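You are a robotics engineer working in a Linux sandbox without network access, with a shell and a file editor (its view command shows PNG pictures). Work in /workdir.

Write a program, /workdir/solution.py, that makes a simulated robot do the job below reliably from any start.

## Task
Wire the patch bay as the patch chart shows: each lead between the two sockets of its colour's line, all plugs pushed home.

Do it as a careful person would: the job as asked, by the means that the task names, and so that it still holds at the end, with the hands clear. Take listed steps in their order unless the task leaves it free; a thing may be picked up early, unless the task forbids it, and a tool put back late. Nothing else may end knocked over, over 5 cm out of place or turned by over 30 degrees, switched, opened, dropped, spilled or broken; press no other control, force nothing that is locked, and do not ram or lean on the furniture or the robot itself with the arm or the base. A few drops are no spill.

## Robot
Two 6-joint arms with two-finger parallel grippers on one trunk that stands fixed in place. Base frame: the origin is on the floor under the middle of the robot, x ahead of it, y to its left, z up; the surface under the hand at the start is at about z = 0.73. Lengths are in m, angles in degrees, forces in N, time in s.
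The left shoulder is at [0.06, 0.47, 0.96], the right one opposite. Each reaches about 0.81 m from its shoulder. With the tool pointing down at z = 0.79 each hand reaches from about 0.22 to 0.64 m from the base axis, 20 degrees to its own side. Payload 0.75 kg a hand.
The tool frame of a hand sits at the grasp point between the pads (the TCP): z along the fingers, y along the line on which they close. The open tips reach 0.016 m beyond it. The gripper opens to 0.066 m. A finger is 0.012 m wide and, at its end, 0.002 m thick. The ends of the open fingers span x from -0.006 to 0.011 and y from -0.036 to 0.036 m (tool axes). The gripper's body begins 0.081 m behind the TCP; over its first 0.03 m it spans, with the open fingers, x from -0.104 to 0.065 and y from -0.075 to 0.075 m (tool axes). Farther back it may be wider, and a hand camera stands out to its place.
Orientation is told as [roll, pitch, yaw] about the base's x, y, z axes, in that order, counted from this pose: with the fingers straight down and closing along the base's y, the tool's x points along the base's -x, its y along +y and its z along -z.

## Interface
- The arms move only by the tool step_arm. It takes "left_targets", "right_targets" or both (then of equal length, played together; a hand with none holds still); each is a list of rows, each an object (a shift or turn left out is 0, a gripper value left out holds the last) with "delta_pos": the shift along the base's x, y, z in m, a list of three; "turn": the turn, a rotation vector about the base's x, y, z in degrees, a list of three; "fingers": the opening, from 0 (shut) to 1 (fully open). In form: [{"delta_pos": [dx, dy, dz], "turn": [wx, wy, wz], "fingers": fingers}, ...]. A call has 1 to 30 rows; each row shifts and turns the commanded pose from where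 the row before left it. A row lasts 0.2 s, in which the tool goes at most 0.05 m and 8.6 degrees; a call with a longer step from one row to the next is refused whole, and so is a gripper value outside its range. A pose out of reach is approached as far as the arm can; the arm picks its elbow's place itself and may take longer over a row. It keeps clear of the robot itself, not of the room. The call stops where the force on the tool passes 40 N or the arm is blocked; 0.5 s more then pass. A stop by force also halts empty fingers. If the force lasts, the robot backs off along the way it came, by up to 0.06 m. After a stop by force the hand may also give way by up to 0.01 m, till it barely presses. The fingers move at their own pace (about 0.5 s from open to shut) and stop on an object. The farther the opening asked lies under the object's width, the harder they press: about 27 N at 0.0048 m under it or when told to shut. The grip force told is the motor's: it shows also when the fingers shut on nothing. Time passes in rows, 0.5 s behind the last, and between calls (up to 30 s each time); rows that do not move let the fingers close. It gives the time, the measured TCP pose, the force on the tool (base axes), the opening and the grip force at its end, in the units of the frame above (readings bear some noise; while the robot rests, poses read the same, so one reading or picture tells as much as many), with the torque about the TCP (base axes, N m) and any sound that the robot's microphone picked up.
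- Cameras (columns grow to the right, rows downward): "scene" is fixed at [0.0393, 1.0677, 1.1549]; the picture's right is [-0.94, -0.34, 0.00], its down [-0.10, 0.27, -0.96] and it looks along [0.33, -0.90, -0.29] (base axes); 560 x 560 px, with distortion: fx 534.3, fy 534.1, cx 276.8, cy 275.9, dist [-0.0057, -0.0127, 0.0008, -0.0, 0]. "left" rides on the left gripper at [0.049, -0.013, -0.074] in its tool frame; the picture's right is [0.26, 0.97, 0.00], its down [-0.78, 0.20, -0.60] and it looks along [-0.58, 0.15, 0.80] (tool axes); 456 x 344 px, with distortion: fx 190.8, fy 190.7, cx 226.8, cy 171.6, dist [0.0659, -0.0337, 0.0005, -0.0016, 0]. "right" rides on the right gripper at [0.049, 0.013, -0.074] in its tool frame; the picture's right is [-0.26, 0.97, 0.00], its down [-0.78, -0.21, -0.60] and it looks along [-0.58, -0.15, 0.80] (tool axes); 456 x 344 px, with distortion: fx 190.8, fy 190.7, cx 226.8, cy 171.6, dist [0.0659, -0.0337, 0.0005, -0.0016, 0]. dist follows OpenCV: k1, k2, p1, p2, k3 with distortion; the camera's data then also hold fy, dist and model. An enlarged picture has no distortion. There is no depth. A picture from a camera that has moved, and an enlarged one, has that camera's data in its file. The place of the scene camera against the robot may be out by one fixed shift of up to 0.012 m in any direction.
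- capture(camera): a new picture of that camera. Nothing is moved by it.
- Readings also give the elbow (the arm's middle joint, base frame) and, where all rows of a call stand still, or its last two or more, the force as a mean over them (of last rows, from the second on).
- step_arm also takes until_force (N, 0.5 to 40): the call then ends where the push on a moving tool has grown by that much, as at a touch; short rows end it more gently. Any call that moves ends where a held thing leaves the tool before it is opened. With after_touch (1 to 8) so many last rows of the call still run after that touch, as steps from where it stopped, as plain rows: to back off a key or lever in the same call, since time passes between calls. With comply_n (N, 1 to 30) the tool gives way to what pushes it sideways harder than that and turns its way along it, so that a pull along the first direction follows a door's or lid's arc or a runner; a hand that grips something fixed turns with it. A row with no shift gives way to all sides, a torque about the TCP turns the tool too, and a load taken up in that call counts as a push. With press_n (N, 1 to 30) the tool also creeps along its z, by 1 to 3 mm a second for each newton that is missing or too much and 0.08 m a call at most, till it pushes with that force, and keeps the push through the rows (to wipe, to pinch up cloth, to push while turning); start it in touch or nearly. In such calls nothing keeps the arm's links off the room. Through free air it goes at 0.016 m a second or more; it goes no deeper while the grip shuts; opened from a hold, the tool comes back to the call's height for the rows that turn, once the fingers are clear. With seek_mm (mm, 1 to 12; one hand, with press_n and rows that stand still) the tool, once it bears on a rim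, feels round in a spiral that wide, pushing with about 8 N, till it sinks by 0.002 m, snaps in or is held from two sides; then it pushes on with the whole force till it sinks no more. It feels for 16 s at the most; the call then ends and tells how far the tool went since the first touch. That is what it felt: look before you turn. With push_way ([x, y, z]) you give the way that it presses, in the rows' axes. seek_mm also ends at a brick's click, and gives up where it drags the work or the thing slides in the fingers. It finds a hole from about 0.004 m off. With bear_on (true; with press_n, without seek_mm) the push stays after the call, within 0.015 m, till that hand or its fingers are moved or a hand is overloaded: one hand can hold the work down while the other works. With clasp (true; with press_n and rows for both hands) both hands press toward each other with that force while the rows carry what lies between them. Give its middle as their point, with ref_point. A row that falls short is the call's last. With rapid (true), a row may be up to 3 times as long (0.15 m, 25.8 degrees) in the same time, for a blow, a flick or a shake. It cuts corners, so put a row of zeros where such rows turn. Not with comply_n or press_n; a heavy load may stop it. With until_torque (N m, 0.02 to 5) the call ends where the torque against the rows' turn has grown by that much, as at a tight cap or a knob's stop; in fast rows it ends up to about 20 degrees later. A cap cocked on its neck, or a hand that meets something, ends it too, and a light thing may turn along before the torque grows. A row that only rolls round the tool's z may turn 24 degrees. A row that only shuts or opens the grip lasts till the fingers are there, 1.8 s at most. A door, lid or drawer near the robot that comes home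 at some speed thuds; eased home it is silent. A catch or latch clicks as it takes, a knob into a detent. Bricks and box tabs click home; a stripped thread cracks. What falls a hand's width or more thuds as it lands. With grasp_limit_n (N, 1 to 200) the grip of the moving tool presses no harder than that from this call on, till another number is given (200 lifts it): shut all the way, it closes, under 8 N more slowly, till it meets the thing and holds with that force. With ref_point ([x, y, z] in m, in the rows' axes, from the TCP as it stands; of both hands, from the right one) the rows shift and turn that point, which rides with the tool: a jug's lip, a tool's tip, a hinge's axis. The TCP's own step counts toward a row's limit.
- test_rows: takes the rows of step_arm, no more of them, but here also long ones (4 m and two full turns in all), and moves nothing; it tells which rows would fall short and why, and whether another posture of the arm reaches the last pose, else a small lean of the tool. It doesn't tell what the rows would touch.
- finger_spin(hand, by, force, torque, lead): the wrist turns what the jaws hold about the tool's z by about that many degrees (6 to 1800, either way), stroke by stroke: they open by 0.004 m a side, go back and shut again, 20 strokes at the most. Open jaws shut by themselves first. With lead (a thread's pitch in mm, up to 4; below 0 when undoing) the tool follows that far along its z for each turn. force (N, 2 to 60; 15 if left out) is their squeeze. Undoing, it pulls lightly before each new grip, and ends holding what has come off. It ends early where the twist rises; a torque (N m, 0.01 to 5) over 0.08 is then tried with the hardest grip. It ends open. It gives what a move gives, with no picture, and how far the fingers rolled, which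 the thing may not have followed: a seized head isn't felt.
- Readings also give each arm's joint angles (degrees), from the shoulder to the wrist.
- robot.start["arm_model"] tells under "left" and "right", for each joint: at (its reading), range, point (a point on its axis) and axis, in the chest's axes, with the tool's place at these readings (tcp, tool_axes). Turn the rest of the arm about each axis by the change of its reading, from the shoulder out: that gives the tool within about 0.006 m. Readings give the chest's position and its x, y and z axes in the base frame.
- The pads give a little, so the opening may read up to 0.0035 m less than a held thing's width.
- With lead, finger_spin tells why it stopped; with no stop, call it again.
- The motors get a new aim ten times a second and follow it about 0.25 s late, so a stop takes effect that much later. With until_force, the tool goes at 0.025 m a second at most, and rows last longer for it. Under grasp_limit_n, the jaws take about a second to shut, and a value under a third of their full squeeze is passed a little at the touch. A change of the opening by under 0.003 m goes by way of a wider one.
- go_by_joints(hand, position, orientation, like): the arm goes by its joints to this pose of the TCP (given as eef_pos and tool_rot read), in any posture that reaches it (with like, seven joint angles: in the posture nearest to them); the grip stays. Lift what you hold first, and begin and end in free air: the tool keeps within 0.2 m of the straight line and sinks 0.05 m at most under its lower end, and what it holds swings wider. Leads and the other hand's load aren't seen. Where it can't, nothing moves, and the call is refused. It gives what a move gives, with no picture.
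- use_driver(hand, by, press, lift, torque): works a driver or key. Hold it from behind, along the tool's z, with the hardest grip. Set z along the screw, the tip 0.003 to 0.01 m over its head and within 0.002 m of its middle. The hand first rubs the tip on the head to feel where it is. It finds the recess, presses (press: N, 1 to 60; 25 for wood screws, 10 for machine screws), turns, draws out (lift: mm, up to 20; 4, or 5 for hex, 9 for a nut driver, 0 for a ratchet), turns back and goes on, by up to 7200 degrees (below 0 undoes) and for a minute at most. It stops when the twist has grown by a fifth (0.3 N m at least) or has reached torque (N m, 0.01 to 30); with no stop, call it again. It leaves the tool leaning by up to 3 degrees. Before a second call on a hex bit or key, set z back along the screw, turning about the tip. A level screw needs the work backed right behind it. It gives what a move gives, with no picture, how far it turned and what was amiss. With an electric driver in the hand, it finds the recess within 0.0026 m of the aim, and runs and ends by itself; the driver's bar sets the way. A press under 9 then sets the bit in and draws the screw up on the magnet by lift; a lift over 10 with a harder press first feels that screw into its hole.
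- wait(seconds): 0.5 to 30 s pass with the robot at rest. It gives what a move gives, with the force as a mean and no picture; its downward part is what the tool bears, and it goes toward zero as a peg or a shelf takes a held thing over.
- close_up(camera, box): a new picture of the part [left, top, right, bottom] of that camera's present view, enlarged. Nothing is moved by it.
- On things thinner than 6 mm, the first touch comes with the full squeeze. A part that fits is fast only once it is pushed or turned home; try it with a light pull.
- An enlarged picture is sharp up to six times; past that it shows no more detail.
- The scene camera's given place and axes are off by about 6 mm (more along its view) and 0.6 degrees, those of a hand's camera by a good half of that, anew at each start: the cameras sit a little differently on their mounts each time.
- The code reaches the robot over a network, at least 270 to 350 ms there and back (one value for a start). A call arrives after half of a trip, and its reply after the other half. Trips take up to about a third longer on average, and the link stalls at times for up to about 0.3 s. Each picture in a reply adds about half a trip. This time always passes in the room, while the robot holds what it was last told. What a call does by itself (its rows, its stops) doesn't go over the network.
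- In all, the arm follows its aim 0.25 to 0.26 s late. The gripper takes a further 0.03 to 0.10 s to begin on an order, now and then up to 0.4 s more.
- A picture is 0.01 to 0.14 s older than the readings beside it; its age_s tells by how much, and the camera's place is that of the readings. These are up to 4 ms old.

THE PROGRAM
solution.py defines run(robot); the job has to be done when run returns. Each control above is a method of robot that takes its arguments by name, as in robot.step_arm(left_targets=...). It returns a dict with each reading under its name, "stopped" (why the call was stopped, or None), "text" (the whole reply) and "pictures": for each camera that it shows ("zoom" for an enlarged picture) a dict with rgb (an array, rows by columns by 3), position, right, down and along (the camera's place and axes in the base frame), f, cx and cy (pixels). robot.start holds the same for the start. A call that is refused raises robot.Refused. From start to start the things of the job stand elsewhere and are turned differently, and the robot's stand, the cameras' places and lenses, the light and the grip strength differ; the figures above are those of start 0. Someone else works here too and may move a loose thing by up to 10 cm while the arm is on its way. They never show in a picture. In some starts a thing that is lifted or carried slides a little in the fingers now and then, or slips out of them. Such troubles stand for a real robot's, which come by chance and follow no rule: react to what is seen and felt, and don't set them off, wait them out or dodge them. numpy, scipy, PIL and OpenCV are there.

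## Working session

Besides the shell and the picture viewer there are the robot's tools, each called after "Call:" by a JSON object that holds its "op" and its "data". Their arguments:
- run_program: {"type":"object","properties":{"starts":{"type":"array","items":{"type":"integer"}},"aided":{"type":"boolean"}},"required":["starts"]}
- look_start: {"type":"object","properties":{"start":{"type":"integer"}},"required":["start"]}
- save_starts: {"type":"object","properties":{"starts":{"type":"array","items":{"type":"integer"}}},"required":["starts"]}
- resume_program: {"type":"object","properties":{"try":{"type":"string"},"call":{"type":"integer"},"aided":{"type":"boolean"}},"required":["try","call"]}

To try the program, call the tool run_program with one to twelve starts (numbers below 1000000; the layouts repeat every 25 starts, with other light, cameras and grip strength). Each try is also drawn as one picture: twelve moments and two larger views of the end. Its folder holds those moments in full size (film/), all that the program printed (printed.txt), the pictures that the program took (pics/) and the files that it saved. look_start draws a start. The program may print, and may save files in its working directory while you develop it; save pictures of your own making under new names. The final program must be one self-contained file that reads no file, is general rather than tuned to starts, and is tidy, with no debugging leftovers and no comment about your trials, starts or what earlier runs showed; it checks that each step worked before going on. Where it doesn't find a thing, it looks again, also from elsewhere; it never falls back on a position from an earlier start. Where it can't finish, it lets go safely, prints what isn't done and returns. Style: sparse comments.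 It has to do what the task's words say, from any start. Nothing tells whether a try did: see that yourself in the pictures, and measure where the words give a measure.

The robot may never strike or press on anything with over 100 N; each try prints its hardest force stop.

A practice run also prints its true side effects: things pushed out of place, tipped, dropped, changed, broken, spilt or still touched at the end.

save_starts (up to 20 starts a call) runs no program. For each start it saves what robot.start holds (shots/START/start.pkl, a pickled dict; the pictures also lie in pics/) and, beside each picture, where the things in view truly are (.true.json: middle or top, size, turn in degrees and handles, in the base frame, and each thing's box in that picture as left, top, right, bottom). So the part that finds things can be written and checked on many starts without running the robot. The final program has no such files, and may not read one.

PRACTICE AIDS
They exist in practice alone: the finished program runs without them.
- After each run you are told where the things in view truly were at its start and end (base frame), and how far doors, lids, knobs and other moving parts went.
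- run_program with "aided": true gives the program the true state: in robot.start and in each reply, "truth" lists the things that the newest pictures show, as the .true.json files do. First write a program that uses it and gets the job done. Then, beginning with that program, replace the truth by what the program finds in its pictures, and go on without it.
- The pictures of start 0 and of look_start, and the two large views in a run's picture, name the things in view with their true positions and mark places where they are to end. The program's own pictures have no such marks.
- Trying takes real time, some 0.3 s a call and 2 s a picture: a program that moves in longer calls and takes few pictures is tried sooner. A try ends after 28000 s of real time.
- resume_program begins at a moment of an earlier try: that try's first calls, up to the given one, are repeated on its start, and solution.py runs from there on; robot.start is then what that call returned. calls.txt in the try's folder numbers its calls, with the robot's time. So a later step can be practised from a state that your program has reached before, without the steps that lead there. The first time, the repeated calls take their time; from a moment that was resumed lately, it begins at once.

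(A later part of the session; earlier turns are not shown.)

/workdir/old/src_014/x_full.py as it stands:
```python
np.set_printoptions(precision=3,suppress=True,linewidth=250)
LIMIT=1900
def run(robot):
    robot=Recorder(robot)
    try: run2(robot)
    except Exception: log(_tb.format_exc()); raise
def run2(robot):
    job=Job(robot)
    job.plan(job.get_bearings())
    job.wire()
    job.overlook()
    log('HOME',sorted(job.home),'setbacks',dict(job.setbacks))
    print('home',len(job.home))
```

View /workdir/v/a.png

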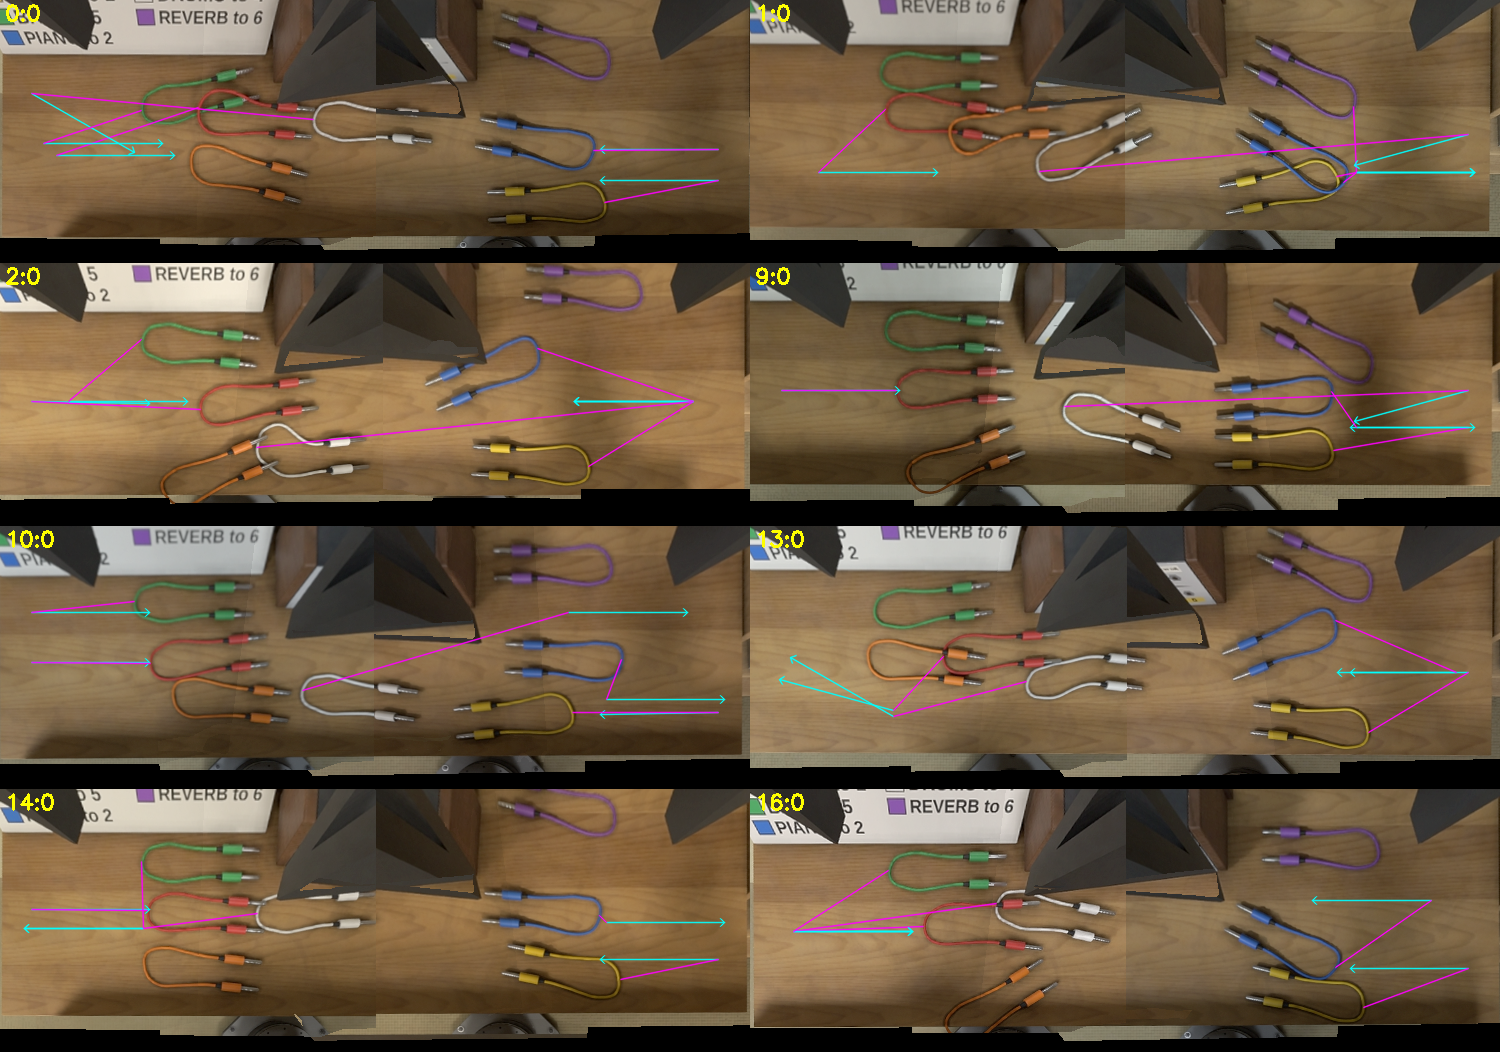

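```bash
cd /workdir; ls; wc -l src/*; cat mk.sh; cat src/x_full.py; cat src/dev_rec.py
```

```text
__pycache__
an1.py
an2.py
an3.py
an4.py
an5.py
an6.py
an7.py
dyn.pkl
fr.pkl
lib.py
mem.log
memlog.sh
mk.sh
mont.py
old
pics
plot.py
pnp.pkl
runs
shots
solution.py
src
start0
sumlog.py
t1.py
t10.py
t11.py
t12.py
t13.py
t14.py
t15.py
t16.py
t17.py
t18.py
t19.py
t2.py
t20.py
t21.py
t22.py
t23.py
t24.py
t25.py
t26.py
t27.py
t28.py
t29.py
t3.py
t30.py
t31.py
t32.py
t33.py
t34.py
t35.py
t36.py
t37.py
t38.py
t39.py
t4.py
t40.py
t41.py
t42.py
t43.py
t44.py
t45.py
t46.py
t47.py
t48.py
t49.py
t5.py
t50.py
t51.py
t52.py
t53.py
t54.py
t55.py
t56.py
t57.py
t58.py
t59.py
t6.py
t60.py
t61.py
t62.py
t63.py
t7.py
t8.py
t9.py
top.py
v
   364 src/a_arm.py
    56 src/b_grid.py
   163 src/c_bay.py
   244 src/d_plugs.py
    32 src/dev_rec.py
   102 src/e_room.py
    40 src/f_chart.py
   187 src/g_table.py
   177 src/h_insert.py
   365 src/i_job.py
   422 src/j_job.py
    93 src/x_exp1.py
   107 src/x_exp2.py
    94 src/x_exp3.py
    11 src/x_full.py
    11 src/x_short.py
    31 src/x_survey.py
  2499 total
#!/bin/bash
cd /workdir; cat src/[a-w]_*.py src/dev_rec.py src/$1.py > solution.py; python3 -m py_compile solution.py && echo built
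np.set_printoptions(precision=3,suppress=True,linewidth=250)
LIMIT=2600
_run=run; _report=Job.report
def _rep(job):
    with job.safely(): job.overlook()
    log('HOME',sorted(job.home),'setbacks',dict(job.setbacks))
    _report(job)
Job.report=_rep
def run(robot):
    try: _run(Recorder(robot))
    except Exception: log(_tb.format_exc()); raise


# ---------------------------------------------------------------- development recorder
import pickle as _pickle, time as _time, traceback as _tb
np.set_printoptions(precision=4,suppress=True,linewidth=200)
_LOG=None; _REC=None
def log(*a):
    global _LOG
    if _LOG is None: _LOG=open('log.txt','w')
    print(f'[{_REC.n} t={_REC.t}]',*a,file=_LOG,flush=True)
def note(tag,**kw): _REC.note(tag,**kw)
class Recorder:
    def __init__(self, robot, name='rec.pkl'):
        global _REC
        _REC=self; self.t=0
        self._r=robot; self.start=robot.start; self.Refused=robot.Refused; self.n=0
        self.f=open(name,'wb'); self._put('start',{},robot.start); self.t0=_time.time()
    def _put(self,name,args,r):
        r=dict(r)
        if 'pictures' in r:
            r['pictures']={k:{**{a:b for a,b in p.items() if a!='rgb'},'png':cv2.imencode('.png',p['rgb'])[1].tobytes()} for k,p in r['pictures'].items()}
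        _pickle.dump((name,args,r),self.f); self.f.flush()
    def note(self,tag,**kw):
        _pickle.dump(('note',tag,kw),self.f); self.f.flush()
    def __getattr__(self,name):
        def f(**kw):
            r=getattr(self._r,name)(**kw); self.n+=1; self.t=r.get('time',self.t)
            self._put(name,kw,r)
            extra=[l for l in r['text'].split('\n') if l and 'stops so far' not in l and not l.startswith(('left_','right_','chest','time','taken','truth')) and 'allow' not in l and 'of its own' not in l and not l.startswith(('stops so far','stopped in','stops'))]
            if extra or r['stopped']: log('  ',name,r['stopped'],extra)
            return r
        return f
```

```bash
cd /workdir; cat src/j_job.py
```

```text
# ---------------------------------------------------------------- the job

class Job(Hands):
    """Fills the lower row from the outside in, then the upper row in the reverse order.

    Meanwhile each lead's loose plug waits on the side of its upper socket, fanned out so that it lies free,
    and the leads that are not yet due lie out of the way.
    """

    STEPS, PATIENCE = 90, 9

    def __init__(self, robot):
        super().__init__(robot)
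        self.lines, self.sides, self.spreads, self.order = {}, {}, {}, []
        self.laid, self.failed = [], []
        self.setbacks, self.chores = collections.Counter(), collections.Counter()

    def plan(self, lines):
        self.lines = lines
        self.sides = {colour: np.sign(SOCKETS[upper, 1]) for colour, (_, upper) in lines.items()}
        depths = {colour: round(-self.sides[colour] * SOCKETS[lower, 1], 3) for colour, (lower, _) in lines.items()}
        self.order = sorted(lines, key=lambda colour: (depths[colour], self.sides[colour]))
        self.spreads = dict.fromkeys(lines, 58)
        for side in (1, -1):
            outer = [colour for colour in self.order if self.sides[colour] == side and depths[colour] < 0]
            self.spreads.update(zip(outer, 52 + 12.5 * len(outer) * np.linspace(-1, 1, len(outer))))
        note('calibrated', errors=[a.errors for a in self.arms], place=self.bay.place, white=[a.white for a in self.arms], chart=self.room.chart, lines=self.lines)

    def seated(self, colour, socket):
        return Plug(colour, (HOME - TIP) * X, X, 1).moved(self.bay.mouth(socket))

    def anchor(self, colour):
        """The lead's plugged end, or None."""
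        return next((self.seated(colour, socket) for socket in self.lines[colour] if socket in self.room.filled), None)

    def due(self, colour):
        return next(socket for socket in self.lines[colour] if socket not in self.room.filled)

    def berth(self, colour):
        """Where the lead's loose plug is to wait."""
        return mate_of(self.seated(colour, self.lines[colour][0]), self.sides[colour], self.spreads[colour])

    def hanging(self, arm, held):
        """The tool's poses that hang the other plug over its berth and let its tip touch down, or None."""
        spot = self.berth(held.colour).at(TIP + 0.03)
        ahead = heading(self.seated(held.colour, self.lines[held.colour][0]).at(-0.07) - spot)
        for nearer, (tilt, droop, drop), turn in itertools.product((0, 0.03, 0.06), HANGS, range(0, 151, 30)):
            yaw = ahead + turn * self.sides[held.colour]
            centre = spot + nearer * level(ahead) + droop * level(yaw)
            poses = [carrying(held, centre + (drop + rise) * Z, yaw, tilt=tilt) for rise in (0.045, -0.015)]
            if all(self.can(arm, T) for T in poses):
                return poses
        return None

    def takers(self, colour):
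        """The hands that can plug this lead into the socket that is due."""
        held = nominal_hold(colour)
        arms = [arm for arm in self.arms if self.way_in(arm, held, self.due(colour))]
        return [arm for arm in arms if self.anchor(colour) or self.hanging(arm, held)] or arms

    def failures(self, plug):
        return [grip for grip in self.failed
                if grip.plug.colour == plug.colour and np.linalg.norm(grip.plug.centre - plug.centre) < 0.02]

    def loose(self, colour):
        """The lead's loose plugs; looks again from elsewhere if need be."""
        anchor = self.anchor(colour)
        near = anchor and self.table.trace(anchor).path[-1]
        for _ in itertools.chain([None], self.search(near)):
            plugs = self.table.plugs(colour)[:3]
            log('plugs', colour, [(p.centre[:2] - self.bay.place[:2], round(heading(p.axis)), round(float(p.score), 2)) for p in plugs])
            if any(len(self.failures(plug)) < 2 for plug in plugs):
                break
        return plugs

    def cable(self, colour):
        cables = [cable for cable in map(self.table.trace, self.table.plugs(colour)[:2]) if cable.score > 0.4]
        return max(cables, key=lambda cable: cable.score, default=None)

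    def topmost(self, cable):
        """The free lead that has to be lifted before this one; itself if none lies on it."""
        others = [self.cable(colour) for colour in self.order if colour != cable.colour and not self.anchor(colour)]
        for other in filter(None, others * 2):
            if other is not cable and self.table.lies_on(other, cable):
                log('covered', cable.colour, 'by', other.colour)
                cable = other
        return cable

    def allowed(self, *chore, tries=3):
        """Counts a chore, which is given up after some tries."""
        self.chores[chore] += 1
        return self.chores[chore] <= tries

    def grips(self, plug):
        takers, failures = self.takers(plug.colour), self.failures(plug)
        crowding = 40 * self.table.clutter(footprints(plug, -0.003, 0.009, 0.0185), plug.colour) + 60 * (0.85 - plug.score)
        for arm, pitch in itertools.product(self.arms, (22, 15, 30, 0, -15)):
            way = arm in takers and pitch > 0 and self.way_in(arm, nominal_hold(None, pitch), self.due(plug.colour))
            for roll in (0, -10, 10, -20, 20, -30, 30):
                G = grasp_pose(plug, pitch, roll)
                if self.can(arm, G, GAPE, 0.004, 2) and self.can(arm, raised(G, 0.03), GAPE, 0.004, 1):
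                    direct = bool(way) and abs(roll) < 25
                    cost = (crowding + 0.7 * abs(roll) + 0.5 * abs(pitch - 22) + max(12 - arm.margin(G), 0)
                            + 500 * max(0.025 - self.room.clearance(G, GAPE), 0) + (way[0] / 2 if direct else 60)
                            + sum(20 + 20 * (g.arm is arm and (g.pitch, g.roll) == (pitch, roll)) for g in failures))
                    yield Grip(cost, arm, plug, pitch, roll, direct)

    def best_grip(self, plugs):
        return min((grip for plug in plugs for grip in self.grips(plug)), key=lambda grip: grip.cost, default=None)

    # ---- moving leads

    def moved(self, colour):
        self.failed = [grip for grip in self.failed if grip.plug.colour != colour]
        self.laid = [other for other in self.laid if other != colour] + [colour] * bool(self.anchor(colour))

    def is_ready(self, colour, takers, bend, yaw):
        """Whether a lead laid down so can be gripped by the plug that turns it to its side."""
        centre = bend + SPAN * level(yaw) - 0.022 * self.sides[colour] * level(yaw + 90) + (RADIUS - CORD) * Z
        return self.handy(Plug(colour, centre, level(yaw), 1), takers)

    def in_reach(self, colour, takers, bend, yaw):
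        return any(self.can(arm, pinch_pose(bend, yaw + turn, pitch), PINCH, 0.015, 8)
                   for arm in takers for turn in (90, -90) for pitch in (0, 15))

    def across(self, takers, middle):
        """Whether a lead with its middle here lies on the far side from these hands."""
        return all(arm.sign * (middle[1] - self.bay.place[1]) < -0.18 for arm in takers)

    def lifting(self, pinch, cable):
        """The poses that lift a pinched lead till it hangs free, or None."""
        slack = cable.path[[0, -1]].mean(0) - pinch.point
        way = [pinch_pose(pinch.point + share * slack + z * Z, pinch.yaw, pinch.pitch) for share, z in LIFTING]
        way = [T for T in way[:-1] if self.can(pinch.arm, T, PINCH, 0.008)] + [self.over_middle(way[-1])]
        return way if abs(pinch.run - LENGTH / 2) < 0.035 and self.flows(pinch.arm, way) else None

    def laying(self, pinch, cable, bed):
        """The poses that bring a pinched lead to a bed, or None."""
        turn = wrapped(pinch.yaw - heading(cable.path[[0, -1]].mean(0) - cable.path[len(cable.path) // 2]))
        turn = np.sign(turn) * np.clip(abs(turn), 50, 130)
        if bed.dragged:
            stages = [(pinch.point, pinch.yaw - turn, 0.018), (bed.bend, bed.yaw, 0.006)]
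            stages[1:1] = [(*dragged(cable, bed.bend, share), 0.018) for share in (0.25, 0.5, 0.75, 0.95)]
        else:
            stages = [(bed.bend + distance * level(bed.yaw), bed.yaw, z) for distance, z in LAYING]
        way = [pinch_pose(point + z * Z, yaw + turn, pinch.pitch) for point, yaw, z in stages]
        if not bed.dragged:
            way.insert(0, self.over_middle(way[0]))
        return way if self.flows(pinch.arm, way[::-1]) else None

    def shift(self, cable, places=("dragged", "aside"), suits=None, weight=25):
        """Moves a free lead by its bend to a bed, best one that suits its takers; tells whether there is a way."""
        colour, takers, suits = cable.colour, self.takers(cable.colour), suits or self.is_ready
        beds = sorted(sum((self.table.beds(cable, place) for place in places), []), key=lambda bed: bed.cost)

        @functools.cache
        def penalty(k):
            _, bend, yaw, _ = beds[k]
            if self.across(takers, bend + 0.09 * level(yaw)):
                return weight + 40
            return weight * (not suits(colour, takers, bend, yaw))

        least, best, tried = 400, None, set()
        for pinch in self.pinches(cable, LENGTH / 2 + np.arange(-0.07, 0.071, 0.01), LENGTH / 2):
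            kind = pinch.arm, pinch.flip, pinch.pitch
            if kind in tried:
                continue
            tried.add(kind)
            up = self.lifting(pinch, cable)
            for k, bed in enumerate(beds):
                cost = pinch.cost + bed.cost
                if cost >= least:
                    break
                if (up or bed.dragged) and pinch.arm.sign * bed.bend[1] > -0.12 and cost + penalty(k) < least:
                    down = self.laying(pinch, cable, bed)
                    if down:
                        least, best = cost + penalty(k), (pinch, bed, up, down)
        if best is None:
            log('TROUBLE', colour, 'cannot be moved')
            return False
        pinch, bed, up, down = best
        log('=====', colour, 'drag' if bed.dragged else 'lift', places[-1], pinch.arm.side, round(pinch.cost), pinch.flip, pinch.pitch, round(bed.cost), round(least - bed.cost - pinch.cost), (bed.bend - self.bay.place[:3])[:2], round(bed.yaw))
        note('shift', colour=colour, path=cable.path, bend=bed.bend, yaw=bed.yaw)
        down = self.laying(self.pinch_up(colour, pinch), cable, bed) or down
        if not bed.dragged:
            self.travel(pinch.arm, *up[1:], *down[:2], step=0.025)
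            self.rig.call("wait", seconds=1.5)
        self.lay(pinch.arm, down[1 if bed.dragged else 2:])
        self.moved(colour)
        return True

    def tug(self, colour):
        """Draws a plugged lead by its cable onto the open table."""
        anchor, side = self.anchor(colour), self.sides[colour]
        for pinch in self.pinches(self.table.trace(anchor), np.arange(0.13, 0.245, 0.01), 0.22)[:40]:
            radius = min(0.68 * pinch.run, np.linalg.norm(pinch.point - anchor.at(TAIL)) + 0.03)
            for bearing, tangent in itertools.product((125, 145), (80, 110, 50, 140)):
                spot = np.r_[(anchor.at(TAIL) + radius * level(side * bearing))[:2], TABLE + 0.008]
                turn = wrapped(side * tangent + pinch.flip - pinch.yaw)
                way = [pinch_pose(pinch.point + share * (spot - pinch.point) + z * Z, pinch.yaw + share * turn, pinch.pitch)
                       for share, z in ((0, 0.02), (0.15, 0.06), (0.5, 0.07), (0.9, 0.06), (1, 0))]
                if self.flows(pinch.arm, way):
                    log('=====', colour, 'tug', pinch.arm.side, round(pinch.cost), pinch.run, pinch.flip, pinch.pitch, bearing, turn)
                    self.pinch_up(colour, pinch)
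                    self.lay(pinch.arm, way[1:])
                    return self.moved(colour)
        raise Trouble(f"the {colour} lead is out of reach")

    def set_down(self, arm, takers):
        """Lays the held plug on bare table where its cable leaves it be and one of these hands can grip it well."""
        colour, now = arm.held.colour, arm.held.moved(arm.tool)
        x, y, yaws = lattice(np.arange(-0.19, -0.05, 0.01), np.arange(-0.45, 0.46, 0.01), np.arange(-180, 180, 15)).T
        centres, axes = np.c_[x, y, 0 * x] + [*self.bay.place[:2], TABLE + RADIUS], level(yaws)

        def off(plug):
            return np.linalg.norm(centres - plug.centre, axis=1) + 0.04 * np.linalg.norm(axes - plug.axis, axis=1)

        anchor = self.anchor(colour)
        costs = 100 * off(now) + 500 * np.maximum(self.room.edge + 0.04 - (centres - SPAN * axes)[:, 0], 0)
        if anchor:
            costs = 300 * np.min([off(mate_of(anchor, hand, spread)) + 0.04 * (hand != self.sides[colour])
                                  for hand in (1, -1) for spread in range(15, 91, 15)], 0)
            costs += (600 if self.pending()[0] == 0 else 100) * off(self.berth(colour))
            costs += 1000 * (np.linalg.norm(centres - 0.06 * axes - anchor.at(TAIL), axis=1) > 0.2)
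        costs += 1000 * (arm.sign * centres[:, 1] < -0.12)
        costs += 1000 * np.all([taker.sign * centres[:, 1] < -0.08 for taker in takers], 0)
        near = np.argsort(costs)[:2500]
        centres, axes, costs = centres[near], axes[near], costs[near] + self.table.berths(colour, centres[near], axes[near])
        for k in np.argsort(costs)[:min(600, (costs < 1000).sum())]:
            spot = Plug(colour, centres[k], axes[k], 1)
            poses = (setting_down(arm.held, spot, roll) for roll in (0, -10, 10))
            T = next((T for T in poses if self.can(arm, T) and self.can(arm, raised(T, 0.045), margin=1)), None)
            if T is not None and self.handy(spot, takers):
                log('set down', round(costs[k]), spot.centre - self.bay.place[:3], round(heading(spot.axis)))
                note('landing', mate=vars(spot))
                self.carry(arm, raised(T, 0.045))
                arm.move(T, step=0.012)
                self.let_go(arm)
                return self.moved(colour)
        raise Trouble(f"there is no room to lay the {colour} plug down")

    def plug_in(self, arm, roll):
        colour, socket = arm.held.colour, self.due(arm.held.colour)
        insertion = Insertion(arm, self.bay, arm.held, socket, roll)
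        goal = insertion.pose(-30, 0, 35)
        hanging = not self.anchor(colour) and self.hanging(arm, arm.held)
        if hanging:
            note('landing', mate=vars(self.berth(colour)))
            now = arm.held.moved(arm.tool)
            lift = self.over_middle(carrying(arm.held, [*now.centre[:2], TABLE + 0.34], heading(now.axis)))
            self.travel(arm, *[lift] * bool(self.can(arm, lift)), hanging[0], step=0.03)
            self.travel(arm, hanging[1], goal, step=0.025)
        else:
            self.carry(arm, goal)
        self.drive(insertion, insertion.run)
        try:
            self.secure(arm, colour, socket, roll, insertion.snapped)
        finally:
            self.moved(colour)
        self.setbacks[colour] = 0

    def take(self, grip, plug_in=True):
        """Picks up a loose plug and plugs it in, or else lays it where that can be done."""
        arm, colour = grip.arm, grip.plug.colour
        log('=====', colour, self.due(colour) if plug_in else 'fan', arm.side, round(grip.cost), grip.pitch, grip.roll)
        note('step', colour=colour, sock=self.due(colour), side=arm.side, plug=vars(grip.plug))
        self.failed.append(grip)
        self.pick(grip)
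        way = plug_in and firm(arm.held) and self.way_in(arm, arm.held, self.due(colour))
        log('way', way)
        if way:
            self.plug_in(arm, way[1])
        else:
            self.setbacks[colour] += 0.5 * plug_in
            self.set_down(arm, self.takers(colour))

    # ---- deciding

    def start_lead(self, colour):
        """Plugs a free lead in by the plug that turns it to its side, or lays it ready for that."""
        plugs = self.loose(colour)
        if not plugs:
            raise Trouble(f"the {colour} lead was not found")
        cable = self.cable(colour)
        top = cable and self.topmost(cable)
        if top is not cable and self.allowed(colour, "uncover") and self.shift(top):
            return
        sure = [plug for plug in plugs[:2] if plug.score > min(0.55, plugs[0].score - 0.1)]
        proper = [plug for plug in sure if self.table.trace(plug).hand == self.sides[colour]]
        grip = self.best_grip(proper)
        log('proper', len(proper), grip and (grip.arm.side, round(grip.cost), grip.direct))
        if not (grip and grip.direct and grip.cost < 50):
            self.chores[colour, "ready"] += 1
            if cable and self.chores[colour, "ready"] % 4 and self.shift(cable, ("dragged", "aside", "middle"), weight=100):
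                return
            grip = grip or self.best_grip(plugs)
        if grip is None:
            raise Trouble(f"the {colour} lead is out of reach")
        self.take(grip)

    def finish_lead(self, colour, plug_in=True):
        grip = self.best_grip(self.loose(colour))
        if grip and grip.cost < 110 and len(self.failures(grip.plug)) < 3:
            return self.take(grip, plug_in)
        self.setbacks[colour] += 0.5
        try:
            self.tug(colour)
        finally:
            self.failed = [g for g in self.failed if g.plug.colour != colour]

    def astray(self, colour):
        """Whether a lead's loose plug lies far from its berth, or in the way of the next one."""
        offs = [plug.centre - self.berth(colour).centre for plug in self.table.plugs(colour)]
        log('berth', colour, [off[:2] * 1000 for off in offs])
        return not any(off[0] > -0.02 and np.linalg.norm(off) < 0.06 for off in offs)

    def in_the_way(self, cable):
        tips = cable.path[[0, -1]] + (TIP - TAIL) * unit(cable.path[[0, -1]] - cable.path[[2, -3]])
        return self.room.work_area(np.r_[cable.path, tips]).max()

    def tidy(self, due, *later):
        """Does one thing that clears the way for the lower row; tells whether there was any."""
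        stage = len(self.laid)
        self.room.spare_side = 0 if stage else -self.sides[due]
        if later and stage and self.astray(self.laid[-1]) and self.allowed(self.laid[-1], "fan"):
            self.finish_lead(self.laid[-1], plug_in=False)
            return True
        cables = list(filter(None, [self.cable(colour) for colour in later if not self.anchor(colour)]))
        for cable in sorted(filter(self.in_the_way, cables), key=lambda cable: -np.abs(cable.path[:, 1] - self.bay.place[1]).max()):
            top, tries = self.topmost(cable), 3 if self.in_the_way(cable) == 1 else 1
            if self.allowed(cable.colour, top.colour, stage, tries=tries) and self.shift(top):
                return True
        # Leads change sides while the middle of the table is still bare.
        for cable in cables[::-1] * (stage == 2):
            stray = self.across(self.takers(cable.colour), cable.path.mean(0))
            if stray and self.topmost(cable) is cable and self.allowed(cable.colour, "pass"):
                return self.shift(cable, ("middle",), self.in_reach, 100)
        return False

    def pending(self):
        """The row that is due, and its leads, the most pressing first."""
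        for row, order in enumerate((self.order, self.laid[::-1])):
            leads = [colour for colour in order
                     if self.lines[colour][row] not in self.room.filled and self.setbacks[colour] < self.PATIENCE]
            if leads:
                return row, sorted(leads, key=lambda colour: leads.index(colour) + 0.3 * self.setbacks[colour])
        return None, []

    def inspect(self, sockets):
        """Looks again at plugs that may have come loose."""
        self.rig.sounds.clear()
        for socket in sockets:
            colour = self.room.filled[socket]
            ways = {arm: self.way_in(arm, nominal_hold(colour), socket) for arm in self.arms}
            for arm in sorted(filter(ways.get, ways), key=ways.get)[:1]:
                with self.safely():
                    T = insertion_pose(nominal_hold(colour), self.bay.mouth(socket), ways[arm][1], -0.005 * X)
                    self.travel(arm, raised(T, 0.06), fingers=OPEN)
                    self.secure(arm, colour, socket, ways[arm][1], socket in self.home)

    @contextlib.contextmanager
    def safely(self, colour=None):
        """Counts a failed step against its lead and frees the hands."""
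        try:
            yield
        except Exception:
            log('TROUBLE', _tb.format_exc(limit=-1).strip().split('\n')[-1])
            if 'Trouble' not in _tb.format_exc().strip().split('\n')[-1]: log(_tb.format_exc())  # dev
            self.setbacks[colour] += 1
            for arm in self.arms:
                self.recover(arm)

    def recover(self, arm):
        with contextlib.suppress(Trouble):
            if arm.held is not None and arm.opening > 0.008:
                self.set_down(arm, self.arms)
        with contextlib.suppress(Trouble):
            if 0.0008 < arm.opening < 0.015 and arm.tool[2, 3] > TABLE + 0.06:
                self.travel(arm, self.over_middle(shifted(arm.tool, (TABLE + 0.06 - arm.tool[2, 3]) * Z)), step=0.02)
        with contextlib.suppress(Trouble):
            if arm.opening < 0.015 or arm.tool[2, 3] < TABLE + 0.03:
                self.let_go(arm)
        arm.held = None

    def wire(self):
        for _ in range(self.STEPS):
            if "pop" in self.rig.sounds:
                self.inspect(sorted(self.room.filled))
            row, leads = self.pending()
            if not leads:
                break
            if _REC.t > LIMIT: break  # dev
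            tidied = True
            with self.safely():
                self.overlook()
                tidied = row == 0 and self.tidy(*leads)
            if not tidied:
                with self.safely(leads[0]):
                    (self.finish_lead if self.anchor(leads[0]) else self.start_lead)(leads[0])
        self.inspect(sorted(set(self.room.filled) - self.home))

    def report(self):
        """Takes the hands clear and prints what is not done."""
        if self.bay.place is not None:
            with self.safely():
                self.withdraw()
        undone = [f"{colour} to socket {socket % 8 + 1} of the {('lower', 'upper')[socket // 8]} row"
                  for colour, sockets in self.lines.items() for socket in sockets if socket not in self.home]
        if undone or not self.lines:
            print("Not done:", "; ".join(undone) or "the bay or its chart could not be made out")


def run(robot):
    job = Job(robot)
    for _ in range(2):
        if not job.lines:
            with job.safely():
                job.plan(job.get_bearings())
    job.wire()
    job.report()
```

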